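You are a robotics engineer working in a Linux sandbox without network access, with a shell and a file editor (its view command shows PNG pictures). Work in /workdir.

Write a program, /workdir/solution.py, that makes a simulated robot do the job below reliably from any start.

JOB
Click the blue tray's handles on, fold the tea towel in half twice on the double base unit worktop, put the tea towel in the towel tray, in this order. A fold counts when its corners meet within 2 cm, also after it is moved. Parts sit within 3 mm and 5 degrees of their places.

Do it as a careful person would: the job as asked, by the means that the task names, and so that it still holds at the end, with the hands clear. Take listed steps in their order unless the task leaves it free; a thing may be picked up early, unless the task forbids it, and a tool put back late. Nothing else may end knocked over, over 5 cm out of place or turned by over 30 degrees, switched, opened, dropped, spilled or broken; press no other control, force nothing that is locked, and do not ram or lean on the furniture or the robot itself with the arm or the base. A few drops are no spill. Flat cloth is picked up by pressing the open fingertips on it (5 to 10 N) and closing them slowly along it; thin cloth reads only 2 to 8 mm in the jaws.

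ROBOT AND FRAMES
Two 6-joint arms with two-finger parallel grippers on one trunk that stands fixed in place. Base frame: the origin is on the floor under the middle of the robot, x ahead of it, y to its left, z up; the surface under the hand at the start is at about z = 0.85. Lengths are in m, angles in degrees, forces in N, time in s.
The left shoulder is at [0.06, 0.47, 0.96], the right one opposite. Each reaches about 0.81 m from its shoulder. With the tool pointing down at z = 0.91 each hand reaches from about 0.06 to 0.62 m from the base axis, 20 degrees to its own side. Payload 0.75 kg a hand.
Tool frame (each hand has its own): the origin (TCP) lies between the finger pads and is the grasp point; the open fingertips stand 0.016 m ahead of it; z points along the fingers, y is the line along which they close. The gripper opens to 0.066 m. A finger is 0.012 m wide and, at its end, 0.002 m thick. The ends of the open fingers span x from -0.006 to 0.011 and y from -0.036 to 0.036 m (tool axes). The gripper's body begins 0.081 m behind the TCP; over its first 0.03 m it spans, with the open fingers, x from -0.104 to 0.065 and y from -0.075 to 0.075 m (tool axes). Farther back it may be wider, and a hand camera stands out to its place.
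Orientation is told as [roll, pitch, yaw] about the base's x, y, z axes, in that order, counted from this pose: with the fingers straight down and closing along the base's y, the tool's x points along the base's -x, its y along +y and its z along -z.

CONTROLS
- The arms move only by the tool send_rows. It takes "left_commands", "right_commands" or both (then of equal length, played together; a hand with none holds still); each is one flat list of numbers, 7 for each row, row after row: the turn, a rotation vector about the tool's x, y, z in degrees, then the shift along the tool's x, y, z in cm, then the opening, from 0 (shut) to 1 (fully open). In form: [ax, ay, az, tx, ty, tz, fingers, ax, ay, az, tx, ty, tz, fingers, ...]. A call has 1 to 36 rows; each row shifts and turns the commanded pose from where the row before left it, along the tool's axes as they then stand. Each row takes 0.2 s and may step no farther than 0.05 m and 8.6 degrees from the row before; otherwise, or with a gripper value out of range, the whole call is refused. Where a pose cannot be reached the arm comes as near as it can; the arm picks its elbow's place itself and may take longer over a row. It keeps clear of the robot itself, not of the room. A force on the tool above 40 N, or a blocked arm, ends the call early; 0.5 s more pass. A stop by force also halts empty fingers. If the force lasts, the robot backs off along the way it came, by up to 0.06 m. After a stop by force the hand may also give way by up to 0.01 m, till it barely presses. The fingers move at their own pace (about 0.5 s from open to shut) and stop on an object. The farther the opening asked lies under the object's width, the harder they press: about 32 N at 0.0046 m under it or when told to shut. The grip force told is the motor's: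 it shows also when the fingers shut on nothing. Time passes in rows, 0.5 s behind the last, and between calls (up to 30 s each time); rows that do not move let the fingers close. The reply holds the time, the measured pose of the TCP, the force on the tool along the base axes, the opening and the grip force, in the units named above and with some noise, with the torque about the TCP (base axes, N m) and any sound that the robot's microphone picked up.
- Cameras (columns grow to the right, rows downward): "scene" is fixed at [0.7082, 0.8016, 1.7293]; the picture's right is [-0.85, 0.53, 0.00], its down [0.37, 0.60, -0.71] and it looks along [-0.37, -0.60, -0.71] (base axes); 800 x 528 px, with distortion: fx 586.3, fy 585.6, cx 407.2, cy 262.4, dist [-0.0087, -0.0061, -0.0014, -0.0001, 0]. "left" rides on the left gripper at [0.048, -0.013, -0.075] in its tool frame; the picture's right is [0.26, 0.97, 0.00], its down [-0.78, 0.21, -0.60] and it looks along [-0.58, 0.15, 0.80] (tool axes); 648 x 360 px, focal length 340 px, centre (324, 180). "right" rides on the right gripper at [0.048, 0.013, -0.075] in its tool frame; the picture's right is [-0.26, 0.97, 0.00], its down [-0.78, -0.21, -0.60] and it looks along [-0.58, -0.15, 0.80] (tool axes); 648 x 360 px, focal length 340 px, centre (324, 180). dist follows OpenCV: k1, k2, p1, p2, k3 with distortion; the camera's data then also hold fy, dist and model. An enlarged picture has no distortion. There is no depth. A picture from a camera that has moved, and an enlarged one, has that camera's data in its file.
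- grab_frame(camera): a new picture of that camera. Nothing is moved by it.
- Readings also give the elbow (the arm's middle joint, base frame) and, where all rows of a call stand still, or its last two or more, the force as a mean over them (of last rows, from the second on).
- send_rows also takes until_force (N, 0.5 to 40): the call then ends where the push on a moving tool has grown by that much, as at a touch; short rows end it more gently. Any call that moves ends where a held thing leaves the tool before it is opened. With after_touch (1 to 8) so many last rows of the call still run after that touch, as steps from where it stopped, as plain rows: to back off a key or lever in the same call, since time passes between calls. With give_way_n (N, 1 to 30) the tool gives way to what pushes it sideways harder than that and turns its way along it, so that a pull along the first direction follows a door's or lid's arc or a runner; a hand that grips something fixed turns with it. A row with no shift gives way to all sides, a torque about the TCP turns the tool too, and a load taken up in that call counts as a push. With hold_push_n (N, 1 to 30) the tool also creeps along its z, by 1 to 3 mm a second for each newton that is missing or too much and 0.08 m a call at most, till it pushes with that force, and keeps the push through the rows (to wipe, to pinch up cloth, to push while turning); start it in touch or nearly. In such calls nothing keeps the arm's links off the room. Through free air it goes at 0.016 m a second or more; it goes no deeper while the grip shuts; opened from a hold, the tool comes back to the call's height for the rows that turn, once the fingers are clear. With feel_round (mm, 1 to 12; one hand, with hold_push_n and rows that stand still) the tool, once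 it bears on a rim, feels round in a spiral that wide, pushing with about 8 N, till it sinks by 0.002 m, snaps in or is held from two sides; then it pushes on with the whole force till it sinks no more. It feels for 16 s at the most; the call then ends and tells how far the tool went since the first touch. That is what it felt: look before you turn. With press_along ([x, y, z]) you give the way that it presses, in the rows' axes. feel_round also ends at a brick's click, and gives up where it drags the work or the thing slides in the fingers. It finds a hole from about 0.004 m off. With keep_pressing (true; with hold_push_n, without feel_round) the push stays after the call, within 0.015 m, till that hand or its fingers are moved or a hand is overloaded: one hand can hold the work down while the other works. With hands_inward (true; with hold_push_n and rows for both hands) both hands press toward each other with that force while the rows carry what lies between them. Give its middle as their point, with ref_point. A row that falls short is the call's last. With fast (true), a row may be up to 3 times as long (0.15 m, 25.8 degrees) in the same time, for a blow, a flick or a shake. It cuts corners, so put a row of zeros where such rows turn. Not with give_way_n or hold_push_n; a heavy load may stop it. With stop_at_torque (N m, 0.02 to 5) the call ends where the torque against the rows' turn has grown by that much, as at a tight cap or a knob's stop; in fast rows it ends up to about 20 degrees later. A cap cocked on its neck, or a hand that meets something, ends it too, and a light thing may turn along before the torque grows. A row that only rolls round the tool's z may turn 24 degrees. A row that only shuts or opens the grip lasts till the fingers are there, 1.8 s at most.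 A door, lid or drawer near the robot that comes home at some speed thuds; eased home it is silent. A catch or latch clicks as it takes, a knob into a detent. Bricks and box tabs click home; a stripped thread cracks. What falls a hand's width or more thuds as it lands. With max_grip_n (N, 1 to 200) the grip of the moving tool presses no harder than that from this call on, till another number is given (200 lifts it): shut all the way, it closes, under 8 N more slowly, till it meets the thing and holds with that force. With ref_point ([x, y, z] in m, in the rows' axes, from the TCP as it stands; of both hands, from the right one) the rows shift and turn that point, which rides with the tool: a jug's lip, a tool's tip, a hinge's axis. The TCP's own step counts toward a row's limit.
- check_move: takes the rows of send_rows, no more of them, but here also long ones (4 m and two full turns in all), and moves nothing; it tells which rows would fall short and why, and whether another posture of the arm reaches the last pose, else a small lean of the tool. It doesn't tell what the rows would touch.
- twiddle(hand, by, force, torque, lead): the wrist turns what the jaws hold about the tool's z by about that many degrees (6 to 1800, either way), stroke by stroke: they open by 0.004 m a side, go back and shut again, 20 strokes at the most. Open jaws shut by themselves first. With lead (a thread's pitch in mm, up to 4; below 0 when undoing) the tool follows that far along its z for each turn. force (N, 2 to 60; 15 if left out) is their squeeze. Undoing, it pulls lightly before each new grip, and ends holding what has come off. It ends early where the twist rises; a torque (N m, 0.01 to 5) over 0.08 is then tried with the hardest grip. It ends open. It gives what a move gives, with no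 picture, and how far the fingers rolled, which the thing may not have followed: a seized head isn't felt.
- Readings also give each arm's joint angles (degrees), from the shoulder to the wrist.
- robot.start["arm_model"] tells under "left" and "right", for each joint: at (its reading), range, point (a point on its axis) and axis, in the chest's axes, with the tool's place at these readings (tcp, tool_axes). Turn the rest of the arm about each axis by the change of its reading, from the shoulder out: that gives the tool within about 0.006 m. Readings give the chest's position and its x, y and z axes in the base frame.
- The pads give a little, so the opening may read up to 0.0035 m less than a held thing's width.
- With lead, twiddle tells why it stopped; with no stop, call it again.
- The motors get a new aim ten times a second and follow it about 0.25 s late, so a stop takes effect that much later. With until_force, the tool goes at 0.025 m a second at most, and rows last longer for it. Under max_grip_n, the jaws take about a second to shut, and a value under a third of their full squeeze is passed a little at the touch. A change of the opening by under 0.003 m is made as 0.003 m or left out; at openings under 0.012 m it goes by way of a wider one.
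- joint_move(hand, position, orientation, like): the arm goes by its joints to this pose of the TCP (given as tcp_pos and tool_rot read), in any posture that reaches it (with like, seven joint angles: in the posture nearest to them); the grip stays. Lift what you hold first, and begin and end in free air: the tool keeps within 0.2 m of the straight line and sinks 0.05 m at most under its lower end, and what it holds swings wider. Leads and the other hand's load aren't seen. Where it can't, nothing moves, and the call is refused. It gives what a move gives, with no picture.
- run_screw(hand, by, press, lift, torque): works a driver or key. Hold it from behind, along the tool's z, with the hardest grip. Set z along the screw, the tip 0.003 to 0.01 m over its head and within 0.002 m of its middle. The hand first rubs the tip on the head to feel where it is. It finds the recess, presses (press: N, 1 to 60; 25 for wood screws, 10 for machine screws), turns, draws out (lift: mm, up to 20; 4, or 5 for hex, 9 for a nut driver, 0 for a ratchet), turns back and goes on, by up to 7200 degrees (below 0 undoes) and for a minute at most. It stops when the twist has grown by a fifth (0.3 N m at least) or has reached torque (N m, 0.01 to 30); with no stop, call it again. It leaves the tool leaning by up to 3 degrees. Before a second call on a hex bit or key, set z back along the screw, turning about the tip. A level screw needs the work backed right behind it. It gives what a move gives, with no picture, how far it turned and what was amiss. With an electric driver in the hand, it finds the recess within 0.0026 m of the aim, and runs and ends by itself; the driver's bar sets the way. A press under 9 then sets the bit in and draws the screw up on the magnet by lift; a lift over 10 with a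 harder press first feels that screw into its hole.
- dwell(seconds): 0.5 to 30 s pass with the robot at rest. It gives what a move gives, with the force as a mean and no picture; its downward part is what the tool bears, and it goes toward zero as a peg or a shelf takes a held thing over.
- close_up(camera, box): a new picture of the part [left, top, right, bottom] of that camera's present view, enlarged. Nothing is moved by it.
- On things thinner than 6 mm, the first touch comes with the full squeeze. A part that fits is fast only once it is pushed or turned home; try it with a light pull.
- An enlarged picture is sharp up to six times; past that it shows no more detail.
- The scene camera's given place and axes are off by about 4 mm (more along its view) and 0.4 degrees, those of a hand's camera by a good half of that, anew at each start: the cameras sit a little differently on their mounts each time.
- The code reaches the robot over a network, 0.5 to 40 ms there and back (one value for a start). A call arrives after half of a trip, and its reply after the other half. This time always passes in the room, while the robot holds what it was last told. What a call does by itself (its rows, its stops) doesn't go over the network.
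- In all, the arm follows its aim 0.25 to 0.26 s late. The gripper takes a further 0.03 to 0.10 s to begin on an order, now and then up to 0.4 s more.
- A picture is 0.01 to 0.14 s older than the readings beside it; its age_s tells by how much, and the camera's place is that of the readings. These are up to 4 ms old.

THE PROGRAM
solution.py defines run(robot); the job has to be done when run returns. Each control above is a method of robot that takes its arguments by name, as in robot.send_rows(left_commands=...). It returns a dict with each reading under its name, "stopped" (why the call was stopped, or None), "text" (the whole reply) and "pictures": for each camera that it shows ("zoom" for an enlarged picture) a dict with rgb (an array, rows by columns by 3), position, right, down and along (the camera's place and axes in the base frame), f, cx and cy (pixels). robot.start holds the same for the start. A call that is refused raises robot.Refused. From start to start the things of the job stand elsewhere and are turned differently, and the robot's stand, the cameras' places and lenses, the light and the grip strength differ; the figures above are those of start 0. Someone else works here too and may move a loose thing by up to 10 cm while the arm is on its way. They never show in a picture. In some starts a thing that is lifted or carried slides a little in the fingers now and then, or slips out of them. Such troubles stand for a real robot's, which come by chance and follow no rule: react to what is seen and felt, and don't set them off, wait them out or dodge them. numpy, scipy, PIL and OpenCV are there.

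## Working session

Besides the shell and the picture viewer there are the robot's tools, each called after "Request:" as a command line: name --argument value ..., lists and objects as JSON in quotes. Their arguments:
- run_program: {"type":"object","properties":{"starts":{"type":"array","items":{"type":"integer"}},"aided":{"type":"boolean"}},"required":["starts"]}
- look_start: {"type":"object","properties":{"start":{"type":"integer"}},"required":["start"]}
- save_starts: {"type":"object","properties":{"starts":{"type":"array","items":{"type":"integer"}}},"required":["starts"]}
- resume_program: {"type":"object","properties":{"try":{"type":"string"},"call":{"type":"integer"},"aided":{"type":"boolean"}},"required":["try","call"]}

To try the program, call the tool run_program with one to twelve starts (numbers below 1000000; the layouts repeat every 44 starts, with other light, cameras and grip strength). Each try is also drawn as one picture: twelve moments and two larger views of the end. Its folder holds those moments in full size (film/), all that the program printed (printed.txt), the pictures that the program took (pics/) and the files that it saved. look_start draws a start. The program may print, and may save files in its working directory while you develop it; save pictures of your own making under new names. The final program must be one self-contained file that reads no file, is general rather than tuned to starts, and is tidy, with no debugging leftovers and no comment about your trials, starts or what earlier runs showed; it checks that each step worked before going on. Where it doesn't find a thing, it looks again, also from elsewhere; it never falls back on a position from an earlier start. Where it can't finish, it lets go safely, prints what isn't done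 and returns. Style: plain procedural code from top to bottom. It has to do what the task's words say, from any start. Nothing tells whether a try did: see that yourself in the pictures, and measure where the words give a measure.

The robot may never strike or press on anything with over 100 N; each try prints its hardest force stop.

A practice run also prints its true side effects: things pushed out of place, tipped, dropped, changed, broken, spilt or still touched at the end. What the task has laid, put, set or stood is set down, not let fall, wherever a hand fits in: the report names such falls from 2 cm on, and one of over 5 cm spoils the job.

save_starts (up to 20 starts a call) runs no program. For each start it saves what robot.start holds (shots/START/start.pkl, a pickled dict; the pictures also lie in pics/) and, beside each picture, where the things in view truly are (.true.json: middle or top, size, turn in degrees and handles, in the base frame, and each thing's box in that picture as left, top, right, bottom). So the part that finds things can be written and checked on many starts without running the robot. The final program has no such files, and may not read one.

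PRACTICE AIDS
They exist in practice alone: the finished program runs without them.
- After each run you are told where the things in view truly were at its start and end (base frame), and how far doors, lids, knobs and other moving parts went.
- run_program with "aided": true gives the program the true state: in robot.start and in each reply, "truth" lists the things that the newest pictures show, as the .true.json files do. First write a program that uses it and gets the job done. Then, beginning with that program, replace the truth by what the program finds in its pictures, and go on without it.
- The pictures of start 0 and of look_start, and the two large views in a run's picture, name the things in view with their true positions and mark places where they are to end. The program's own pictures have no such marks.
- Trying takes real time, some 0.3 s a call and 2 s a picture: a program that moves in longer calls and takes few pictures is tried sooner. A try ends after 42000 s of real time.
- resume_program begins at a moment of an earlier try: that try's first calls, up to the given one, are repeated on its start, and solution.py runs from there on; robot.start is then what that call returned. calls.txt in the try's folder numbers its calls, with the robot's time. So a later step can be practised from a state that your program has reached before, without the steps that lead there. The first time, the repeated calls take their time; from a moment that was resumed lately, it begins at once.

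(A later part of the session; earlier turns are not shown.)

```bash
cd /workdir && cat src/c_fold.py
```

```text
# ---------------------------------------------------------------- calibration

def side_on(hand, tilt, roll, yaw=0):
    """Tool axes with the jaws along the heading yaw, the fingers tilted inward and rolled forward."""
    return turn(UP, yaw) @ turn(Y, -roll) @ lean(-90 * SIDE[hand], tilt)


def calibrate(robot, towel):
    """Learn the arms' flaws from how the hand cameras see the flat towel."""
    def over(x, y, z, tilts, roll):
        return {hand: (*reaching(hand, flat(towel[0]) + [x, y * SIDE[hand], z], side_on(hand, tilts[hand], roll)), 1.) for hand in HANDS}

    first, second = FIRST_TILT, {hand: 25 for hand in HANDS}
    start = {hand: (*reaching(hand, flat(towel[0]) + [-0.12, 0.13 * SIDE[hand], 0.14], lean(-40 * SIDE[hand], 0)), 1.) for hand in HANDS}
    tour = [[start], [over(-0.13, 0.145, 0.09, first, 0)], [over(-0.17, 0.145, 0.13, first, 45), over(-0.17, 0.145, 0.065, first, 45)],
            [over(-0.17, 0.1, 0.065, second, 45)], [over(-0.14, 0.11, 0.16, second, 45), over(0, 0.145, 0.14, first, 0)],
            [over(0.07, 0.145, 0.06, first, 0)], [over(0.07, 0.085, 0.05, second, 0)]]
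    looks = {hand: [] for hand in HANDS}
    for legs in tour:
        move(robot, *legs)
        for hand in HANDS:
            looks[hand].append((hand_view(robot, hand)[0], reading(hand), forward(hand, joints(hand))[1]))
    weight = 1 / np.r_[[0.0015] * 3, np.radians([0.6] * 3)]
    for hand in HANDS:
        mount[hand] = finger_mount(hand, [picture for picture, _, _ in looks[hand]])
        for spread in ([0.012, 0.012, 0.007, 0.05, 0.05, 0.05], [0.004, 0.004, 0.003, 0.02, 0.02, 0.02]):
            A, b = [np.diag(1 / DOUBT)], [np.zeros(len(DOUBT))]
            for picture, read, J in looks[hand]:
                guess = twisted(read, effects(read, J) @ flaws[hand])
                camera, share = match_stripes(picture, within(guess, mount[hand]), towel, guess[0], everywhere, np.array(spread))
                seen = twist(read, within(camera, inverse(mount[hand])))
                if share > 0.65:
                    A.append(effects(read, J) * weight[:, None])
                    b.append(seen * weight)
                    if spread[0] > 0.01:
                        flaws[hand] = np.linalg.lstsq(np.vstack(A), np.concatenate(b), rcond=None)[0]
            flaws[hand] = np.linalg.lstsq(np.vstack(A), np.concatenate(b), rcond=None)[0]
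        wanted[hand] = pose(hand)
        log('cal', hand, len(A) - 1)  #DEV
        if len(A) < 5:
            return False
    return True


def feel_edge(robot, y):
    """The x of the worktop's near edge, found by touching it with the right fingertips, or None."""
    def leg(x, z):
        return {'right': (*at_tip([x, y, TOP + z], side_on('right', FIRST_TILT['right'], SCOOP_ROLL)), 0.)}

    move(robot, leg(NEAREST, 0.12), leg(NEAREST, 0.02))
    move(robot, leg(NEAREST, -0.01), leg(NEAREST + 0.008, -0.01), step=0.015)
    edge = None
    for x in np.arange(NEAREST + 0.02, 0.4, 0.012):
        move(robot, leg(x, -0.01), touching=True)
        show('feel %.3f' % x, ['right'])  #DEV
        if x - tip('right')[0] > 0.007:
            edge = tip('right')[0] + 0.0015
            break
    back = tip('right')[0] - 0.02
    move(robot, leg(back, -0.01), leg(back, 0.1), step=0.025)
    return edge


# ---------------------------------------------------------------- the tray's handles

def along(frame):
    """The heading of the tool that has its jaws across a handle or a tongue."""
    return wrap(heading(frame[1][:, 1]) - 30, 180) + 30


def aligned(frame, R):
    """The frame, turned end for end if that brings it nearer to these axes."""
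    return frame[0], frame[1] if frame[1][:, 1] @ R[:, 1] > 0 else frame[1] @ turn(UP, 180)


def in_hand(view, held, shift):
    """The held handle's pose on the tool as the view shows it, and the share of its outline that fits."""
    spread = np.r_[shift / 2, shift, shift, 8 * shift, 4 * shift, 4 * shift]
    handle, share = fit_outline(view, HANDLE, within(pose('right'), held), spread, 0.012 * UP)
    return relative(pose('right'), handle), share


def pick_handle(robot, handle):
    """Take the handle by the long sides of its block. Gives its pose on the tool, or None."""
    def leg(back, z, gap):
        return {'right': (*at_tip(handle[0] - back * way(along(handle)) + z * UP, lean(along(handle), 0)), gap / JAW)}

    move(robot, leg(0.03, 0.14, JAW), leg(0.03, 0.075, JAW))
    TAG[0] = 'handle'; before = handle  #DEV
    handle, share = fit_outline(hand_view(robot, 'right'), HANDLE, handle, spread_of(0.008, 4, 0.002, 1))
    log('HANDLE', round(share, 2), 'vs scene', mm(handle[0] - before[0]), 'yaw %.1f' % wrap(along(handle) - along(before), 180))  #DEV
    if share < 0.5:
        return None
    move(robot, leg(0, 0.06, 0.042), leg(0, 0.03, 0.042), step=0.02)
    move(robot, leg(0, 0.007, 0.042), step=0.012)
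    jaws(robot, ['right'], 0, 5, max_grip_n=200)
    show('gripped', ['right'])  #DEV
    place, axes = relative(pose('right'), handle)
    held = place * [1, 0, 1], aligned((place, DOWN @ turn(UP, 90)), axes)[1]
    if not 0.016 < width('right') < 0.023 or not move(robot, shifted(['right'], 0.012 * UP), step=0.012):
        return None
    TAG[0] = 'held'; before = held  #DEV
    held, share = in_hand(hand_view(robot, 'right'), held, 0.003)
    log('HELD', round(share, 2), mm(held[0]), 'vs expected', mm(held[0] - before[0]), Rot.from_matrix(held[1] @ before[1].T).as_rotvec(degrees=True).round(1))  #DEV
    return held if share > 0.3 else None


def click_on(robot, held, tray, side):
    """Carry the held handle to the tongue on that side of the tray and press it home. Tells whether it clicked."""
    def leg(inward, back, z, force=0):
        seat = seats(tray)[side]
        place = seat[0] + inward * unit(tray[0] - seat[0]) - back * way(along(seat)) + z * UP
        goal = within(aligned((place, seat[1]), pose('right')[1] @ held[1]), inverse(held))
        return {'right': pressed('right', goal, -force * UP)}

    def look(shift):
        view = hand_view(robot, 'right')
        seen, share = fit_outline(view, TRAY, tray, spread_of(shift, 250 * shift, shift / 3, 100 * shift), relative(tray, seats(tray)[side])[0])
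        slid, held_share = in_hand(view, held, 0.0015)
        log('TONGUE', round(share, 2), mm(relative(seats(tray)[side], seats(seen)[side])[0]), Rot.from_matrix(seen[1] @ tray[1].T).as_rotvec(degrees=True).round(1), 'held', round(held_share, 2), mm(slid[0] - held[0]))  #DEV
        return seen, share, slid if held_share > 0.3 else held

    move(robot, shifted(['right'], 0.03 * UP), leg(0.04, 0.03, 0.018), step=0.02)
    TAG[0] = 'tongue'  #DEV
    tray, share, held = look(0.008)
    if share < 0.3:
        return False
    move(robot, leg(0, 0, 0.026), leg(0, 0, 0.016), step=0.015)
    TAG[0] = 'over'  #DEV
    tray, share, held = look(0.0015)
    move(robot, leg(0, 0, 0.024), leg(0, 0, 0.0145), step=0.012)
    for ramp in P['ramps']:
        for z, force in ramp:
            move(robot, leg(0, 0, z, force), step=0.005, touching=True)
            log('   seat', z, force, '->', np.round(1000 * relative(seats(tray)[side], within(pose('right'), held))[0], 1), np.round(state['right_contact_force']).tolist(), extra())  #DEV
        here = pose('right')
        move(robot, {'right': here}, touching=True)
        TAG[0] = 'pressed'; hand_view(robot, 'right'); t0 = dev_tray(robot, tray)  #DEV
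        move(robot, {'right': (here[0] + 0.01 * UP, here[1])}, step=0.005, touching=True)
        TAG[0] = 'pulled'; hand_view(robot, 'right'); log('PULL', mm(pose('right')[0] - here[0]), np.round(state['right_contact_force']).tolist(), t0, '->', dev_tray(robot, tray))  #DEV
        move(robot, {'right': here}, step=0.005, touching=True)
    jaws(robot, ['right'], 0.04)
    move(robot, {'right': (here[0] + 0.06 * UP, here[1])}, step=0.02)
    return True


# ---------------------------------------------------------------- handling the cloth

FIRST_TILT = {'left': -15, 'right': 10}
SECOND_TILT = {'left': 34, 'right': 33}
PRESS_YAW = {'left': -20, 'right': 115}
SCOOP_ROLL = 38
OVERHANG = 0.019
NEAREST = 0.212
CREASE_SLANT = -1.9


def slide(robot, layer, spots, goal):
    """Press a fingertip of each hand on its spot of the layer and slide the cloth, kept taut, till the layer lies at the goal."""
    spin = wrap(heading(goal[1][:, 0]) - heading(layer[1][:, 0]))
    pivot = np.mean(list(spots.values()), 0)
    start, end = flat(on(layer, pivot)), flat(on(goal, pivot))

    def place(spot, s):
        arm = turn(UP, spin * s) @ (flat(on(layer, spot)) - start)
        return start + (end - start) * [s, s * s, 0] + arm + unit(arm) * 0.004 * min(1, 5 * s) * abs(spin) / 90

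    def leg(s, z, force=0):
        poses = {}
        for hand, spot in spots.items():
            point = place(spot, s)
            out = unit(point - SHOULDER[hand])
            axes = turn(np.cross(out, UP), 12) @ lean(PRESS_YAW[hand] + spin * s / 4, 0)
            push = force * (0.4 * unit(point - place(spot, s - 0.05)) - UP if s else -UP)
            poses[hand] = (*pressed(hand, reaching(hand, point + z * UP, axes), push), 0.)
        return poses

    move(robot, leg(0, 0.12), leg(0, 0.025))
    move(robot, leg(0, 0.003, 5), step=0.012, touching=True)
    missed = {hand: flat(tip(hand)) - place(spot, 0) for hand, spot in spots.items()}
    count = 3 + int(max(np.linalg.norm(place(spot, 1) - place(spot, 0)) for spot in spots.values()) / 0.015)
    move(robot, *[leg(s, 0.003, 5) for s in np.linspace(0, 1, count)[1:]], touching=True)
    for _ in range(2):
        short = {hand: place(spot, 1) + turn(UP, spin) @ missed[hand] - flat(tip(hand)) for hand, spot in spots.items()}
        if max(np.linalg.norm(v) for v in short.values()) > 0.003:
            move(robot, {hand: (wanted[hand][0] + short[hand], wanted[hand][1]) for hand in spots}, touching=True)
    here = {hand: pose(hand) for hand in spots}
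    move(robot, here, *[{hand: reaching(hand, tip(hand) + z * UP, here[hand][1]) for hand in spots} for z in (0.01, 0.04)], step=0.015)


def scoop_pose(hand, point, tilt, x, z, gap):
    """The pose with the lower fingertip so far ahead of and above the point."""
    return (*at_tip(point + [x, 0, z] + turn(Y, -SCOOP_ROLL) @ X * gap / 2, side_on(hand, tilt, SCOOP_ROLL)), gap / JAW)


def face_edge(robot, points, tilts, overhang=OVERHANG):
    """Bring the open hands before the points on the worktop's edge."""
    move(robot, *[{hand: scoop_pose(hand, point + wide * SIDE[hand] * Y, tilts[hand], -0.018 - overhang, z, JAW) for hand, point in points.items()}
                  for z, wide in ((0.13, 0.02), (0.012, 0))])


def scoop(robot, points, tilts, overhang=OVERHANG, under=0.018):
    """Pass the lower fingers under the overhanging cloth and shut the jaws on it. Tells whether all hold it."""
    def leg(x, z, gap):
        return {hand: scoop_pose(hand, point, tilts[hand], x - 0.006 * np.sin(np.radians(abs(tilts[hand]))), z, gap) for hand, point in points.items()}

    move(robot, leg(-0.016 - overhang, -under, JAW), step=0.02)
    move(robot, leg(-0.007, -under, JAW), step=0.02)
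    show('under', points)  #DEV
    move(robot, leg(-0.002, -0.008, JAW), leg(-0.002, 0.01, JAW), step=0.008)
    show('lifted', points)  #DEV
    gaps = [JAW, 0.058, 0.05, 0.042, 0.034, 0.026, 0.02, 0.02]
    play(robot, {hand: [(*leg(-0.002, 0.01, gap)[hand][:2], before / JAW) for before, gap in zip(gaps, gaps[1:])] for hand in points})
    jaws(robot, points, 0, 5, max_grip_n=25)
    show('shut', points)  #DEV
    wanted.update({hand: (pose(hand)[0], wanted[hand][1]) for hand in points})
    return all(0.0006 < width(hand) < 0.011 for hand in points)


def mirror(a, b):
    """The reflection that lays a on b."""
    n = unit(b - a)
    return n * (n @ (a + b)), np.eye(3) - 2 * np.outer(n, n)


# The reflection of the cut that brings both near corners as close to the far ones as its skew allows.
FIRST_CREASE = mirror(-way(CREASE_SLANT), way(CREASE_SLANT))


def carry_over(robot, starts, goals, tilts, yaw):
    """Take the held edge over the rest of the cloth, to a little short of its goal."""
    def leg(s, z, roll):
        return {hand: reaching(hand, flat(starts[hand] + s * (goals[hand] - starts[hand])) + z * length * UP, side_on(hand, tilts[hand], roll, yaw * s)) for hand in starts}

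    length = np.mean([np.linalg.norm(flat(goals[hand]) - flat(starts[hand])) for hand in starts])
    path = [(0.04, 0.11, SCOOP_ROLL), (0.2, 0.27, SCOOP_ROLL), (0.3, 0.35, SCOOP_ROLL), (0.4, 0.42, 26), (0.5, 0.46, 10)]
    path += [(0.65, 0.43, 0), (0.82, 0.27, 0), (1 - 0.021 / length, 0.04 / length, 0)]
    return move(robot, *[leg(*point) for point in path], step=0.022)


def lay_down(robot, goals, tilts, yaw, floor):
    """Set the held edge down and let go of it."""
    def leg(x, z, gap):
        return {hand: (*reaching(hand, flat(goal) + (x + gap / 2) * way(yaw) + (floor + z) * UP, side_on(hand, tilts[hand], 0, yaw)), gap / JAW) for hand, goal in goals.items()}

    move(robot, leg(-0.008, 0.022, 0), step=0.01)
    move(robot, leg(0, 0.008, 0), step=0.006)
    DEV['rel'] = {hand: tip(hand) for hand in goals}; DEV['down'] = look_truth(robot, 'down'); [hand_view(robot, hand) for hand in goals]  #DEV
    jaws(robot, goals, 0.014, 4)
    move(robot, leg(0.02, 0.043, 0.014), step=0.008)
    move(robot, shifted(goals, 0.03 * UP))


def crease_yaw(crease):
    """How far a fold turns the jaws that took the cloth at the worktop's edge."""
    return heading(-crease[1] @ X)


def far_part(spots):
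    return spots[:, 0] > -0.05


def fold_once(robot, towel, edge, view):
    own, far = {'left': NEAR_LEFT, 'right': NEAR_RIGHT}, {'left': FAR_LEFT, 'right': FAR_RIGHT}

    def takes(layers):
        return {hand: np.array([edge, on(layers[hand], own[hand])[1] - 0.015 * SIDE[hand], TOP]) for hand in HANDS}

    face_edge(robot, takes({hand: towel for hand in HANDS}), FIRST_TILT)
    ends = {}
    for hand in HANDS:
        TAG[0] = 'take1'  #DEV
        ends[hand], share = locate(hand_view(robot, hand), towel, own[hand], around(own[hand], 0.12), 0.006, 2, 0.002)
        log('LOOK take1', hand, round(share, 2), 'vs scene', mm(on(ends[hand], own[hand]) - on(towel, own[hand])), 'vs truth', mm(on(ends[hand], own[hand]) - true_corners()[HANDS.index(hand)]))  #DEV
    held = scoop(robot, takes(ends), FIRST_TILT)
    plain = {hand: spot_of(ends[hand], tip(hand)) for hand in HANDS}; c0 = true_corners()  #DEV
    move(robot, shifted(HANDS, -0.022 * X), step=0.008)
    before = locate(view, towel, np.zeros(2), far_part, 0.002, 0.5)[0]
    TAG[0] = 'drawn1'  #DEV
    drawn_back, share = locate(scene_view(robot, towel[0], 0.28), (before[0] - 0.012 * X, before[1]), np.zeros(2), far_part, 0.005, 1)
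    towel = within(drawn_back, relative(before, towel))
    grips = {hand: spot_of(within(drawn_back, relative(before, ends[hand])), tip(hand)) - [0.003, 0] for hand in HANDS}
    c = true_corners()  #DEV
    for i, hand in enumerate(HANDS): log('TAB1', hand, round(share, 2), 'plain', mm(own[hand] - plain[hand]), 'taut', mm(own[hand] - grips[hand]), 'true (tool)', mm((c[i] - tip(hand)) @ pose(hand)[1]), 'drawn', mm(on(drawn_back, far[hand]) - on(before, far[hand]))[:2], mm(c[3 - i] - c0[3 - i])[:2])  #DEV
    top = within(towel, FIRST_CREASE)
    yaw = heading(-top[1] @ towel[1].T @ X)
    goals = {hand: on(top, grips[hand]) - P['flop'] * X + P['glide'] * (on(towel, far[hand]) - on(top, own[hand])) + P['apart'] * SIDE[hand] * Y for hand in HANDS}
    carry_over(robot, {hand: tip(hand) for hand in HANDS}, goals, FIRST_TILT, yaw)
    c1 = look_truth(robot, 'hover1')  #DEV
    lows = {}
    for hand in HANDS:
        TAG[0] = 'land1'  #DEV
        hidden = spot_of(towel, tip(hand))[0] + 0.002
        low, share = locate(hand_view(robot, hand), towel, far[hand], lambda spots: around(far[hand], 0.2)(spots) & (spots[:, 0] > hidden), 0.005, 2, 0.001)
        log('LOOK land1', hand, round(share, 2), 'moved', mm(on(low, far[hand]) - on(towel, far[hand])), 'vs truth', mm(on(low, far[hand]) - c1[3 - HANDS.index(hand)]), 'w %.4f' % width(hand))  #DEV
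        lows[hand] = on(low if share > 0.7 else towel, far[hand])
        goals[hand] = goals[hand] + lows[hand] - on(towel, far[hand])
    lay_down(robot, goals, FIRST_TILT, yaw, 0.002)
    park(robot)
    c2 = look_truth(robot, 'fold1')  #DEV
    for i, hand in enumerate(HANDS):  #DEV
        log('RES1', hand, 'miss', mm(c2[i] - c2[3 - i]), 'aimed', mm(on(top, own[hand]) - on(towel, far[hand]))[:2], 'tip-low', mm(DEV['rel'][hand] - DEV['down'][3 - i]), 'tab', mm(DEV['down'][i] - DEV['rel'][hand]), 'hand', mm(DEV['rel'][hand] - goals[hand])[:2], 'low moved', mm(c1[3 - i] - c[3 - i])[:2], mm(DEV['down'][3 - i] - c1[3 - i])[:2], mm(c2[3 - i] - DEV['down'][3 - i])[:2])  #DEV
    return (top[0] + PLY * UP, top[1]), lows


def strip_goal(top, edge, y):
    """The upper layer, turned so that the strip points away from the robot with its right end over the worktop's edge."""
    axes = turn(UP, P['across'] - heading(top[1][:, :2] @ (CREASE_END - NEAR_RIGHT))) @ top[1]
    return np.array([edge - P['over2'], y - 0.075, top[0][2]]) - axes[:, :2] @ NEAR_RIGHT, axes


CREASE_END = cloth(1, 0.48)


def left_end(spots):
    return around(NEAR_LEFT, 0.11)(spots) & near_half(spots)


def fold_again(robot, top, under, edge, view):
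    inward = {'right': NEAR_RIGHT + [0.012, 0], 'left': CREASE_END - [0.027, 0]}

    def takes(layers):
        return {hand: np.array([edge, on(layers[hand], inward[hand])[1], TOP]) for hand in HANDS}

    face_edge(robot, takes({hand: top for hand in HANDS}), SECOND_TILT, 0.015)
    TAG[0] = 'take2'; c = true_corners()  #DEV
    ends = {}
    for hand in HANDS:
        ends[hand], share = locate(hand_view(robot, hand), top, inward[hand], lambda spots: around(inward[hand], 0.12)(spots) & near_half(spots), 0.006, 3, 0.003)
        log('LOOK take2', hand, round(share, 2), 'vs scene', mm(on(ends[hand], inward[hand]) - on(top, inward[hand])), 'vs truth', mm(on(ends[hand], NEAR_RIGHT) - c[1]), 'under', mm(on(ends[hand], under['right']) - c[2]))  #DEV
    end, share = locate(view, top, NEAR_LEFT, left_end, 0.008, 5)
    log('   far end', round(share, 2), 'vs rigid', mm(on(end, NEAR_LEFT) - on(top, NEAR_LEFT)), 'vs truth', mm(on(end, NEAR_LEFT) - c[0]))  #DEV
    before = on(end, NEAR_LEFT)
    held = scoop(robot, takes(ends), SECOND_TILT, 0.015)
    tab = (on(ends['right'], (NEAR_RIGHT + under['right']) / 2) - tip('right')) * [1, 1, 0]
    back = (NEAREST - tip('right')[0]) * X
    move(robot, shifted(HANDS, back + 0.005 * UP), step=0.015)
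    starts = {hand: tip(hand) for hand in HANDS}
    TAG[0] = 'far2'  #DEV
    end = end[0] + back + 0.008 * X, end[1]
    end, share = locate(scene_view(robot, on(end, NEAR_LEFT + [0.04, -0.04]), 0.14), end, NEAR_LEFT, left_end, 0.015, 5)
    c = true_corners(); log('TAB2', round(share, 2), 'plain', mm(tab), 'far end lag', mm(on(end, NEAR_LEFT) - before - back), 'free length %.0f' % (1000 * np.linalg.norm(flat(on(end, NEAR_LEFT)) - flat(tip('right')))), 'true (tool)', mm((c[1:3] - tip('right')) @ pose('right')[1]), 'far vs truth', mm(on(end, NEAR_LEFT) - c[0])[:2], 'under', mm(on(end, under['left']) - c[3])[:2])  #DEV
    pair, target = starts['right'] + tab + P['lag2'] * X, on(end, (NEAR_LEFT + under['left']) / 2)
    crease = mirror(pair, target + P['bias2'] * Y)
    goals = {hand: crease[0] + crease[1] @ starts[hand] - P['flop2'] * X for hand in HANDS}
    carry_over(robot, starts, goals, SECOND_TILT, crease_yaw(crease))
    c1 = look_truth(robot, 'hover2')  #DEV
    TAG[0] = 'land2'  #DEV
    hidden = spot_of(end, tip('right'))[1] + 0.002
    seen, share = locate(hand_view(robot, 'right'), end, NEAR_LEFT, lambda spots: around(NEAR_LEFT, 0.14)(spots) & near_half(spots) & (spots[:, 1] > hidden), 0.006, 3, 0.002)
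    log('LOOK land2', round(share, 2), 'moved', mm(on(seen, NEAR_LEFT) - on(end, NEAR_LEFT)), 'vs truth', mm(on(seen, NEAR_LEFT) - c1[0]), 'w %.4f %.4f' % (width('left'), width('right')))  #DEV
    if share > 0.8:
        goals = {hand: goal + on(seen, NEAR_LEFT) - on(end, NEAR_LEFT) for hand, goal in goals.items()}
    lay_down(robot, goals, SECOND_TILT, crease_yaw(crease), 0.005)
    park(robot)
    c2 = look_truth(robot, 'fold2'); d = DEV['down']; low = [0, 3]  #DEV
    log('RES2', spread(c2), 'miss', mm(c2[1:3].mean(0) - c2[low].mean(0)), 'tip-low', mm(DEV['rel']['right'] - d[low].mean(0)), 'tab', mm(d[1:3] - DEV['rel']['right']), 'hand', mm(DEV['rel']['right'] - goals['right'])[:2], 'low moved', *[mm((q - p)[low, :2].mean(0)) for p, q in ((c, c1), (c1, d), (d, c2))])  #DEV
    outer = within(crease, within((ends['right'][0] + back, ends['right'][1]), FIRST_CREASE))
    return np.r_[target[:2] - outer[1][:2, :2] @ FAR_RIGHT, TOP + 4 * PLY], outer[1]


# ---------------------------------------------------------------- taking the towel to the tray

def top_quarter(spots):
    return (spots[:, 0] > 0.02) & (spots[:, 1] < -0.03)


PACKET_MIDDLE, PACKET_CORNER = np.array([0.075, -0.095]), np.array([0.146, -0.185])


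def packet_goal(packet, point, pointing):
    """The packet with its middle at the point and its loose corners toward the heading."""
    axes = turn(UP, pointing - heading(packet[1][:, :2] @ PACKET_CORNER)) @ packet[1]
    return np.r_[point[:2], packet[0][2]] - axes[:, :2] @ PACKET_MIDDLE, axes


def swivel(robot, packet, goal):
    """Press the left hand's open fingertips on the packet, draw it near, turn it round and slide it to the goal."""
    spin = wrap(heading(goal[1][:, 0]) - heading(packet[1][:, 0]))
    start, end = flat(on(packet, PACKET_MIDDLE)), flat(on(goal, PACKET_MIDDLE))
    pivot = end + 0.035 * X if abs(spin) > 30 else start
    first = heading(start - SHOULDER['left'])
    path = [np.r_[start, first], np.r_[pivot, heading(pivot - SHOULDER['left'])], np.r_[pivot, first + spin], np.r_[end, first + spin]]

    def leg(place, z, force=0, toward=np.zeros(3)):
        return {'left': (*pressed('left', reaching('left', place[:3] + z * UP, lean(place[3], 0)), force * (0.4 * toward - UP)), 1.)}

    move(robot, leg(path[0], 0.12), leg(path[0], 0.03))
    move(robot, leg(path[0], 0.007, P['press']), step=0.012, touching=True)
    missed = flat(tip('left')) - start
    legs = []
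    for a, b in zip(path, path[1:]):
        length = np.linalg.norm((b - a)[:3])
        legs += [leg(place, 0.007, P['press'], (b - a)[:3] / max(length, 0.01)) for place in np.linspace(a, b, 2 + int(max(length / 0.015, abs(b - a)[3] / 6)))[1:]]
    move(robot, *legs, touching=True)
    for _ in range(2):
        short = end + turn(UP, spin) @ missed - flat(tip('left'))
        if np.linalg.norm(short) > 0.003:
            move(robot, {'left': (wanted['left'][0] + short, wanted['left'][1])}, touching=True)
    show('swivelled', ['left'])  #DEV
    here = pose('left')
    move(robot, *[{'left': (here[0] + z * UP, here[1])} for z in (0, 0.01, 0.04)], step=0.015)


def lay_in_tray(robot, tray, tab):
    """Lower the hanging towel into the tray, drawing it back over the floor so that it lies flat."""
    yaw = wrap(heading(tray[1][:, 0]), 90) - 39
    length = 0.23 - tab
    far_end = tray[0] + 0.126 * way(yaw) + FLOOR * UP

    def leg(back, z, roll, gap=0):
        return {'right': (*reaching('right', far_end - (back + gap / 2) * way(yaw) + z * UP, side_on('right', P['tilt3'], roll, yaw)), gap / JAW)}

    start, roll = tip('right'), P['roll3']
    lifts = [reaching('right', start + [x, 0, z], side_on('right', P['tilt3'], r)) for x, z, r in ((0.02, 0.05, SCOOP_ROLL), (0.09, 0.15, 20), (0.13, length + 0.1, 0))]
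    move(robot, *[{'right': lift} for lift in lifts], step=0.025)
    look_truth(robot, 'hanging', tip('right') - 0.1 * UP); log('HANG', spread(true_corners()), 'tabs', mm((true_corners() - tip('right')) @ pose('right')[1][:, 2]), 'w %.4f' % width('right'))  #DEV
    move(robot, leg(0.015, length + 0.1, 0), step=0.025)
    move(robot, leg(0.008, length + 0.006, 0), step=0.015)
    look_truth(robot, 'dipped', tray[0] + 0.06 * UP)  #DEV
    move(robot, leg(0.04, length - 0.025, 0), leg(length / 2 + 0.02, length / 2 + 0.005, roll / 2), step=0.012)
    look_truth(robot, 'half', tray[0] + 0.03 * UP)  #DEV
    move(robot, leg(length - 0.016, 0.035, roll), leg(length - 0.003, 0.014, roll), step=0.012)
    show('laid', ['right']); look_truth(robot, 'laid', tray[0]); log('LAID', spread(true_corners()), mm(true_corners().mean(0) - tip('right')))  #DEV
    jaws(robot, ['right'], 0.018, 4)
    move(robot, leg(length + 0.008, 0.05, roll, 0.018), leg(length + 0.015, 0.11, roll, 0.018), step=0.012)
```

```bash
cd /workdir && cat src/y_run.py; echo ------; cat src/z_dev.py; echo ------; cat dry.py; echo -----; cat t_h2.py; echo ----; cat mkres.sh res3.py; cat lg.sh summ.py
```

```text
def run(robot):
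    begin(robot); v = variant()
    P.update(flop=0.008, flop2=0.004, lag2=0.006, bias2=-0.004, across=92, over2=0.012, tilt3=7, roll3=20, spots=dict(left=np.array([-0.06, 0.1]), right=np.array([-0.08, -0.115])))
    P.update(press=6, over3=(0.024, 0.03)[v // 2 % 2], glide=(0, 0.5, 1)[v % 3], apart=(0.002, 0)[v // 4 % 2])
    P['ramps'] = [[(0.005, 2), (0.002, 2)], [(0.001, 6), (0, 10), (0, 18), (0, 28)]][v % 2:]
    P.update(eval(os.environ.get('PP', '{}')))
    log('P', {k: P[k] for k in ('over3', 'glide', 'apart')})
    park(robot)
    towel, share = find_towel(robot)
    if 'truth' in state: DEV['offset'] = (towel[0] - true_layer(true_corners())[0]) * [1, 1, 0]; log('offset', mm(DEV['offset']), share)
    TAG[0] = 'cal'
    log('calibrated', calibrate(robot, towel))
    edge = feel_edge(robot, towel[0][1] - 0.1)
    if 'truth' in state: log('EDGE', mm(edge - truth('double base unit worktop')[0]['top'][0] + 0.35 - DEV['offset'][0]))
    done = []
    for attempt in range(3):
        park(robot); TAG[0] = 'tray'
        tray, share, view = find_tray(robot)
        handle = loose_handle(view, tray)
        log('TRAY', round(share, 2), mm(tray[0]), round(heading(tray[1][:, 0]), 1), handle and mm(handle[0]), [(t['centre'], t['yaw'], t['tilt']) for t in truth('towel tray') + truth('tray handle')])
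        if handle is None or len(done) == 2: break
        side = min((i for i in (0, 1) if all(np.linalg.norm(seats(tray)[i][0] - p) > 0.1 for p in done)), key=lambda i: np.linalg.norm(seats(tray)[i][0] - handle[0]))
        held = pick_handle(robot, handle)
        if held is None:
            jaws(robot, ['right'], 0.04); continue
        click_on(robot, held, tray, side); done.append(seats(tray)[side][0])
    park(robot); TAG[0] = 'flat'
    towel, share = find_towel(robot)
    right = on(towel, NEAR_RIGHT)[1]
    goal = np.array([edge - OVERHANG + 0.15, max(towel[0][1] - 0.015, max(p[:, 1].max() for p in placed(TRAY, tray)) + 0.217), TOP + PLY]), np.eye(3)
    right = goal[0][1] - 0.1735
    for attempt in range(3):
        slide(robot, towel, {'left': NEAR_LEFT + [0.055, -0.07], 'right': NEAR_RIGHT + [0.055, 0.06]}, goal)
        park(robot); TAG[0] = 'slid'
        view = scene_view(robot, goal[0], 0.28)
        towel, share = locate(view, goal, np.zeros(2), everywhere, 0.008, 2)
        over = edge - on(towel, CORNERS[:2])[:, 0]
        log('SLID', round(share, 2), mm(over), 'true', mm(edge - true_corners()[:2, 0]), 'z', mm(true_corners()[:2, 2] - TOP))
        if np.abs(over - OVERHANG).max() < 0.005: break
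    top, lows = fold_once(robot, towel, edge, view)
    TAG[0] = 'strip'
    view = scene_view(robot, on(top, [-0.075, 0]), 0.24)
    top, share = locate(view, top, np.array([-0.1, 0]), near_half, 0.008, 2)
    under = {}
    for i, hand in enumerate(HANDS):
        end, share = locate(view, top, CORNERS[i], lambda spots: around(CORNERS[i], 0.1)(spots) & near_half(spots), 0.005, 3)
        nominal = on(FIRST_CREASE, CORNERS[3 - i])[:2]
        under[hand] = nominal + np.clip(spot_of(end, lows[hand]) - nominal, -0.008, 0.008) * 0.7
        log('LOOK strip', hand, round(share, 2), 'vs rigid', mm(on(end, CORNERS[i]) - on(top, CORNERS[i])), 'vs truth', mm(on(end, CORNERS[i]) - true_corners()[i]), 'under', mm(on(end, under[hand]) - true_corners()[3 - i]))
    y = max(0.03, right + 0.14)
    goal = strip_goal(top, edge, y)
    for attempt in range(3):
        slide(robot, top, P['spots'], goal)
        park(robot); TAG[0] = 'turned'
        view = scene_view(robot, on(goal, [-0.075, 0]), 0.24)
        top, share = locate(view, goal, np.array([-0.1, 0]), near_half, 0.012, 4)
        top, share2 = locate(view, top, np.array([-0.075, -0.17]), lambda spots: near_half(spots) & (spots[:, 1] < -0.06), 0.005, 3)
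        ends = np.array([NEAR_RIGHT, CREASE_END]); c = true_corners()
        log('TURNED', round(share, 2), round(share2, 2), 'off', mm(on(top, ends) - on(goal, ends)), 'true over', mm(edge - c[1:3, 0]), 'z', mm(c[1:3, 2] - TOP), 'pairs', mm(c[0] - c[3]), mm(c[1] - c[2]))
        if np.abs((on(top, ends) - on(goal, ends))[:, 0]).max() < 0.0035: break
    packet = fold_again(robot, top, under, edge, view)
    finish(robot, packet, tray, edge)


def finish(robot, packet, tray, edge):
    middle = np.array([0.08, -0.1]); TAG[0] = 'packet'
    packet, share = locate(scene_view(robot, on(packet, middle), 0.17), packet, np.array([0.1, -0.14]), top_quarter, 0.01, 4)
    log('PACKET', round(share, 2), mm(on(packet, FAR_RIGHT) - true_corners()[2]), spread(true_corners()))
    y = max(0.07, max(p[:, 1].max() for p in placed(TRAY, tray)) + 0.15)
    over = P['over3']
    for attempt in range(3):
        goal = packet_goal(packet, [edge - over + np.linalg.norm(PACKET_CORNER - PACKET_MIDDLE), y], 180)
        swivel(robot, packet, goal)
        park(robot); TAG[0] = 'brought'
        packet, share = locate(scene_view(robot, on(goal, middle), 0.17), goal, np.array([0.1, -0.14]), top_quarter, 0.008, 8)
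        log('BROUGHT', round(share, 2), mm(on(packet, PACKET_CORNER) - on(goal, PACKET_CORNER))[:2], round(wrap(heading(packet[1][:, 0]) - heading(goal[1][:, 0]))), spread(true_corners()), 'vs truth', mm(on(packet, FAR_RIGHT) - true_corners()[2]), 'over', mm(edge - true_corners()[:, 0]))
        if abs((on(packet, PACKET_CORNER) - on(goal, PACKET_CORNER))[0]) < 0.004: break
    TAG[0] = 'tray'; tray, share, view = find_tray(robot)
    points, tilts = {'right': np.array([edge, on(packet, PACKET_CORNER)[1], TOP])}, {'right': P['tilt3']}
    face_edge(robot, points, tilts, over + 0.002)
    TAG[0] = 'take3'
    seen, share = locate(hand_view(robot, 'right'), packet, PACKET_CORNER, top_quarter, 0.005, 3, 0.003)
    log('LOOK take3', round(share, 2), 'vs scene', mm(on(seen, FAR_RIGHT) - on(packet, FAR_RIGHT)), 'vs truth', mm(on(seen, FAR_RIGHT) - true_corners()[2]))
    if share > 0.7: points['right'][1] = on(seen, PACKET_CORNER)[1]
    scoop(robot, points, tilts, over + 0.002, 0.021)
    look_truth(robot, 'held3'); log('HELD3', spread(true_corners()), mm((true_corners() - tip('right')) @ pose('right')[1]))
    lay_in_tray(robot, tray, over - 0.004)
    park(robot)
    c = look_truth(robot, 'end', tray[0]); log('END', spread(c), mm(relative(tray, (c.mean(0), np.eye(3)))[0]), truth('tea towel') and truth('tea towel')[0].get('lies_open'))
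------


# ---- dev helpers
import os, re, pickle
LOGF, KEPT, TAG, DEV, P = [], [], ['start'], {}, {}
def log(*a):
    if not LOGF: LOGF.append(open('log.txt', 'w'))
    np.set_printoptions(precision=4, suppress=True, linewidth=200)
    print('%.1f' % state.get('time', 0), *a, file=LOGF[0], flush=True)
def extra(): return ' | '.join(l for l in state['text'].split('\n') if not l.startswith(('left_', 'right_', 'left joints', 'right joints', 'chest', 'time')))
def mm(x): return np.round(np.asarray(x) * 1000).astype(int).tolist()
def show(tag, hands=HANDS):
    log('  ', tag, *['%s err %s F %s w %.4f' % (h[0], mm(tip(h) - wanted[h][0] - wanted[h][1] @ TIP), np.round(state[h + '_contact_force']).astype(int).tolist(), width(h)) for h in hands], extra())
def variant(): return int(re.search(r'start(\d+)', os.getcwd()).group(1)) // 44
def truth(name): return [t for t in state.get('truth', []) if t['name'] == name]
def keep(tag, r, cam):
    pic = r['pictures'][cam]
    cv2.imwrite('k%03d_%s_%s.png' % (len(KEPT), tag, cam[0]), np.asarray(pic['rgb'])[..., ::-1])
    camera = eye(pic) if cam == 'zoom' else within(pose(cam), mount[cam])
    KEPT.append(dict(tag=tag, cam=cam, camera=camera, pic={k: v for k, v in pic.items() if k != 'rgb'}, truth=r.get('truth'), flaws=dict(flaws), mount=dict(mount), offset=DEV.get('offset'), state={k: v for k, v in state.items() if k not in ('pictures', 'truth', 'arm_model', 'text')}))
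    pickle.dump((state['arm_model'], KEPT), open('kept.pkl', 'wb'))
    if r.get('truth'): state['truth'] = r['truth'] + [t for t in state.get('truth', []) if t['name'] not in {u['name'] for u in r['truth']}]
def true_corners():
    t = truth('tea towel')
    return np.array(t[0]['own_corners']) + DEV.get('offset', 0) if t else np.zeros((4, 3))
def look_truth(robot, tag, at=None):
    if 'truth' not in state: return np.zeros((4, 3))
    TAG[0] = tag; scene_view(robot, true_corners().mean(0) if at is None else under_view(robot, at), 0.26 if at is None else 0.22)
    return true_corners()
def dev_draw(pic, camera, layer, shown, share):
    im = np.array(pic['rgb'][..., ::-1])
    for st in STRIPES + [(0, 1, 0, 1)]:
        b = border(*st); W = on(layer, b); ok = shown(b)
        for p, u, k in zip(W, project(pic, W, camera), ok):
            if (p - camera[0]) @ camera[1][:, 2] > 0.02 and np.abs(u).max() < 3000: cv2.circle(im, (int(round(u[0])), int(round(u[1]))), 1, (0, 0, 255) if k else (0, 200, 255), -1)
    cv2.putText(im, '%.2f' % share, (5, im.shape[0] - 8), 0, 0.7, (0, 255, 0), 2)
    cv2.imwrite('f%03d_%s.jpg' % (len(KEPT) - 1, TAG[0]), im)
def dev_outline(view, shape, frame, marks, share):
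    im = np.array(view[0]['rgb'][..., ::-1])
    for u in marks: cv2.circle(im, (int(round(u[0])), int(round(u[1]))), 1, (0, 255, 0), -1)
    for u in project(view[0], placed([outline(shape, frame, view[1][0], 0.002)[0]], frame)[0], view[1]):
        if np.abs(u).max() < 3000: cv2.circle(im, (int(round(u[0])), int(round(u[1]))), 1, (0, 0, 255), -1)
    cv2.putText(im, '%.2f' % share, (5, im.shape[0] - 8), 0, 0.7, (0, 255, 0), 2)
    DEV['n'] = DEV.get('n', 0) + 1; DEV['im'] = im
    if KEPT: cv2.imwrite('o%03d_%s_%d.jpg' % (len(KEPT) - 1, TAG[0], DEV['n']), im)
def spread(c): return 'max %.0f %s' % (1000 * np.linalg.norm(c[:, None] - c, axis=2).max(), str(mm(c - c.mean(0))).replace(', ', ','))
def true_layer(c):
    m = c[:, :2].mean(0); H = CORNERS.T @ (c[:, :2] - m)
    return np.r_[m, TOP + PLY], turn(UP, np.degrees(np.arctan2(H[0, 1] - H[1, 0], H[0, 0] + H[1, 1])))
def under_view(robot, at): return np.r_[shadow(at[None], eye(robot.start['pictures']['scene'])[0])[0], TOP]
def dev_tray(robot, tray):
    if 'truth' not in state: return ''
    scene_view(robot, tray[0], 0.2)
    return [(mm(t['centre'][2] - TOP), t['tilt']) for t in truth('towel tray') + truth('tray handle')]
------
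"""Kinematic dry run: no physics, checks reach, row limits and clearances."""
import pickle,sys,os,json,numpy as np,importlib,traceback
from scipy.spatial.transform import Rotation as Rot
from scipy.spatial import cKDTree
import lay
class Refused(Exception): pass
def inverse(S,h,p,R,q):
    q,read,J=S.follow(h,np.array(q,float),(p,R));lim=np.array(S.state['arm_model'][h]['range'])
    if np.linalg.norm(read[0]-p)>1e-3 or (q<lim[:,0]-1e-6).any() or (q>lim[:,1]+1e-6).any(): return None
    return q
def grid(*r,s=0.012): return np.stack(np.meshgrid(*[np.linspace(a,b,max(2,int((b-a)/s)+1)) for a,b in r]),-1).reshape(-1,3)
BODY=np.vstack([grid((-.025,.025),(-.075,.075),(-.115,-.081)),grid((.02,.065),(-.03,.03),(-.11,-.065)),grid((-.112,-.03),(-.04,.04),(-.135,-.08)),grid((-.035,.035),(-.035,.035),(-.24,-.11))])
def cloud(p,R,g):
    f=[[x*(1 if z>-.02 else 2),s*(g*.033+(0.003 if z>-0.01 else 0.015)),z] for s in(1,-1) for x in(-.006,.011) for z in np.linspace(-.08,.0155,9)]
    return np.vstack([BODY,f])@R.T+p
class Dry:
    Refused=Refused
    def __init__(s,start,S):
        os.chdir('/workdir');s.S=S;s.start=pickle.load(open(f'/workdir/shots/{start%44}/start.pkl','rb'));s.T=lay.things(start%44)
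        s.start['truth']=list(v for k,v in s.T.items() if k!='handles')+list(s.T.get('handles',{}).values())
        s.r={k:v for k,v in s.start.items() if k not in('pictures',)};s.r['stopped']=None;s.r['text']='';s.n=0;s.g={'left':1,'right':1};s.worst={};s.true={}
        w=np.array(s.T['double base unit worktop']['top']);s.w=w
        s.bowl=w[:2]+[-0.168,0.205];s.caddy=w[:2]+[0.132,0.195];s.roll=w[:2]+[0.252,-0.035];s.kettle=w[:2]+[0.112,-0.535]
        t=s.T['towel tray'];s.tray=np.array(t['centre']),S.turn(S.UP,t['yaw'])
    def note(s,kind,d,lim):
        if d<lim:
            k=(kind,s.where)
            s.worst[k]=min(s.worst.get(k,9),d)
    def send_rows(s,**k):
        S=s.S;s.n+=1;s.r['text']=''
        s.where='#%d '%s.n+'/'.join('%s:%d'%(f.name,f.lineno) for f in traceback.extract_stack() if f.filename.endswith('solution.py') and f.name not in('send','play','move','run','jaws')) or 'run'
        cur={h:[np.array(s.r[h+'_tcp_pos']),Rot.from_euler('xyz',s.r[h+'_tool_rot'],degrees=True).as_matrix()@S.DOWN,np.array(s.r[h+'_joint angles'])] for h in S.HANDS}
        rows={h:np.reshape(k[h+'_commands'],(-1,7)) for h in S.HANDS if h+'_commands' in k};n=len(list(rows.values())[0]);assert n<=36
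        for i in range(n):
            for h in rows:
                row=rows[h][i];p,R,q=cur[h]
                if np.linalg.norm(row[:3])>8.6 or np.linalg.norm(row[3:6])>5 or not 0<=row[6]<=1: print('ROW LIMIT',s.where,h,row)
                p=p+R@row[3:6]/100
                if 'feel_edge' in s.where and p[2]<0.86 and p[0]>s.w[0]-0.35-0.011: s.lag=p[0]-(s.w[0]-0.35-0.011)
                else: s.lag=0
                R=R@Rot.from_rotvec(row[:3],degrees=True).as_matrix();s.g[h]=row[6]
                q2=inverse(S,h,p,R,q)
                if q2 is None or q2[3]>168: s.note('UNREACHABLE '+h,-1,0)
                else: s.note('singular '+h,(abs(q2[5])-8)/1000,0.011);q=q2
                cur[h]=[p,R,q]
                if os.environ.get('Q') and os.environ['Q'] in s.where and h==os.environ.get('QH','left') and i%2==0: print(s.where,i,np.round(p,3),np.round(q[[0,1,3,4,5,6]]).astype(int))
            C={h:cloud(*cur[h][:2],s.g[h]) for h in S.HANDS}
            s.note('hands',cKDTree(C['left']).query(C['right'])[0].min(),0.02)
            for h in rows:
                c=C[h]
                for name,ctr,r,top in(('bowl',s.bowl,0.125,0.974),('caddy',s.caddy,0.12,1.045),('roll',s.roll,0.06,1.08),('kettle',s.kettle,0.072,1.07)):
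                    rr=r if name!='bowl' else 0.125*np.sqrt(np.clip(0.25+0.75*(c[:,2]-0.85)/0.124,0.01,1))
                    s.note(name+' '+h,np.maximum(np.linalg.norm(c[:,:2]-ctr,axis=1)-rr,c[:,2]-top).min(),0.02)
                if 'handle' not in s.where and 'click' not in s.where:
                    if 'lay_in' in s.where: c=c[:len(BODY)]
                    l=(c-s.tray[0])@s.tray[1];s.note('tray '+h,np.minimum(np.max([np.abs(l[:,0])-.118,np.abs(l[:,1])-.105,c[:,2]-.89],0),np.max([np.abs(l[:,0])-.138,np.abs(l[:,1])-.03,c[:,2]-.937],0)).min(),0.02)
                b=c[:len(BODY)];s.note('top '+h,np.maximum(b[:,2]-0.85,s.w[0]-0.35-b[:,0]).min(),0.015)
        if str(s.n) in os.environ.get('DRAW','').split(','):
            import cv2
            im=np.full((600,900,3),255,np.uint8);px=lambda p:(int(450-p[1]*1000),int(750-p[0]*1000))
            cv2.circle(im,px(s.bowl),125,(0,0,0));cv2.line(im,px([s.w[0]-.35,1]),px([s.w[0]-.35,-1]),(0,0,0))
            for a,b in((.118,.105),(.138,.03)): cv2.polylines(im,[np.array([px(s.tray[0]+s.tray[1]@[i*a,j*b,0]) for i,j in((1,1),(1,-1),(-1,-1),(-1,1))])],True,(255,0,0))
            for h in S.HANDS:
                for p in sorted(C[h],key=lambda p:-p[2]):
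                    t=np.clip((p[2]-.85)/.2,0,1);cv2.circle(im,px(p),2,(int(200*t),int(200*t),255) if h=='left' else (int(200*t),160,int(200*t)),-1)
            cv2.putText(im,s.where,(5,20),0,.6,(0,0,0));cv2.imwrite('/workdir/v/dry%d.png'%s.n,im)
        for h in rows:
            p,R,q=cur[h];s.r[h+'_tcp_pos']=list(p);s.r[h+'_tool_rot']=list(Rot.from_matrix(R@S.DOWN).as_euler('xyz',degrees=True));s.r[h+'_joint angles']=list(q);s.r[h+'_grip_width']=max(0.019 if 'handle' in s.where or 'click' in s.where else 0.002,s.g[h]*0.066);s.true[h]=list(p)
        s.r['time']+=0.5+0.2*n
        if s.lag:
            p,R,q=cur['right'];p=p-[s.lag,0,0];return dict(s.r,right_tcp_pos=list(p))
        return dict(s.r)
    def grab_frame(s,**k): return dict(s.r,pictures=s.start['pictures'])
    def close_up(s,**k): return dict(s.r,pictures={'zoom':s.start['pictures']['scene']})
def stub(S,rb):
    tt=rb.T['towel tray'];tray=np.r_[tt['centre'][:2],0.85],S.turn(S.UP,tt['yaw']);H=list(rb.T['handles'].values())
    S.find_towel=lambda r:(S.true_layer(np.array(rb.T['tea towel']['own_corners'])),1.);S.find_tray=lambda r:(tray,1.,None)
    def lh(v,t):
        if H: h=H.pop();return np.r_[h['centre'][:2],0.854],S.turn(S.UP,h['yaw'])
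    S.loose_handle=lh;S.fit_outline=lambda v,sh,f,*a:(f,1.)
    S.keep=lambda *a:None;S.locate=lambda view,layer,*a:(layer,1.);S.match_stripes=lambda p,c,*a:(c,1.);S.finger_mount=lambda h,p:S.mount[h];S.FRICTION=S.FRICTION*0;S.STIFF=S.STIFF*1e3
if __name__=='__main__':
    for st in map(int,sys.argv[1:]):
        os.chdir('/workdir');import solution;importlib.reload(solution);rb=Dry(st,solution);stub(solution,rb)
        if hasattr(solution,'dry_stub'): solution.dry_stub(rb)
        os.makedirs(f'/tmp/d_start{st}',exist_ok=True);os.chdir(f'/tmp/d_start{st}');solution.run(rb);print('--',st,'calls',rb.n,'t %.0f'%rb.r['time'])
        W={}
        import re
        for (kind,where),d in rb.worst.items():
            k=kind,re.sub(r':\d+','',where.split(' ',1)[1]);W[k]=min(W.get(k,(9,'')),(d,where.split()[0]))
        print('   ','; '.join('%s %.0f %s %s'%(k[0],d*1000,n,k[1]) for k,(d,n) in W.items() if d<float(os.environ.get('LIM',0.012))))
-----
import pickle,numpy as np,cv2,solution as S,glob,sys
S.log=lambda *a:None;S.dev_outline=lambda *a:None
from multiprocessing import Pool
def one(d):
    m,K=pickle.load(open(d+'/kept.pkl','rb'));out=[]
    idx=[i for i,k in enumerate(K) if k['tag']=='tray']
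    for a,b in zip(idx[::2],idx[1::2]):
        V=[]
        for i in(a,b):
            p=dict(K[i]['pic'],rgb=cv2.imread(glob.glob(f'{d}/k{i:03d}_*.png')[0])[...,::-1].copy());V.append((p,S.eye(p)))
        g=S.spot_tray(V[0],np.array([0.42,-0.3,0.85]),0.38);tr,sh=S.fit_tray(V[1],g);h=S.loose_handle(V[1],tr)
        t=[t for t in K[b]['truth'] if t['name']=='towel tray'][0]
        out.append('%.2f %s %.1f %s'%(sh,S.mm((tr[0]-t['centre']-K[b]['offset'])[:2]),S.wrap(S.heading(tr[1][:,0])-t['yaw'],180),'H' if h else '-'))
    return d[9:]+' '+' | '.join(out)
for l in Pool(8).map(one,sorted(glob.glob('runs/%s_*'%sys.argv[1]))): print(l)
----
#!/bin/bash
cd /workdir; (cat ${1:-res3.py}; sed -n '/^def finish/,$p' src/y_run.py) > /tmp/resrun.py; ./mk.sh /tmp/resrun.py


def resume(robot, src):
    model, kept = pickle.load(open(src + '/kept.pkl', 'rb'))
    robot.start['pictures'] = {c: robot.grab_frame(camera=c)['pictures'][c] for c in ('scene', 'left', 'right')}
    robot.start['arm_model'] = model
    begin(robot)
    flaws.update(kept[-1]['flaws']); mount.update(kept[-1]['mount']); DEV['offset'] = kept[-1]['offset']
    state['truth'] = robot.grab_frame(camera='scene').get('truth')
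    for hand in HANDS: wanted[hand] = pose(hand)
    return truth('double base unit worktop')[0]['top'][0] - 0.35 + DEV['offset'][0]


def run(robot):
    edge = resume(robot, '/workdir/runs/022_start' + re.search(r'start(\d+)', os.getcwd()).group(1))
    P.update(tilt3=15, roll3=25, side=1, over3=0.026, press=6)
    P.update(eval(open('/workdir/pp.txt').read()))
    tray = find_tray(robot)[0]
    axes = np.array([[0, -1, 0], [-1, 0, 0], [0, 0, 1.]])
    best = np.r_[true_corners().mean(0)[:2] - axes[:2, :2] @ PACKET_CORNER, TOP + 4 * PLY], axes
    finish(robot, best, tray, edge)


#!/bin/bash
# lg.sh run pattern starts...
r=$1; p=$2; shift; shift
for s in "$@"; do echo "== $s $(head -1 runs/${r}_start$s/log.txt | cut -c1-60)"; grep -E "$p" runs/${r}_start$s/log.txt | sed -E "s/TOWEL \[\[.*\]\] L/L/; s/tip \[[^]]*\] lag \[[^]]*\] //; s/\{'centre.*top_z': //; s/'lies_open': //" | cut -c1-${W:-130}; done
import json,pickle,sys,numpy as np
for s in range(20,44):
    try: t=json.load(open(f'shots/{s}/pics/000_scene.true.json'))['things']
    except: continue
    d=pickle.load(open(f'shots/{s}/start.pkl','rb'))
    o=f"{s} cam {d['pictures']['scene']['position'].round(2)} L {np.round(d['left_tcp_pos'],2)} R {np.round(d['right_tcp_pos'],2)}"
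    for x in t:
        if x['name'] in('towel tray',): o+=f" tray {x['centre'][:2]} {x['yaw']}"
        elif x['name']=='tray handle': o+=f" h {x['centre'][:2]} {x['yaw']}"
        elif x['name']=='tea towel': o+=f" tw {[c[:2] for c in x['own_corners']]}"
        elif 'worktop' in x['name']: o+=f" wt {x['top']}"
    print(o)
```

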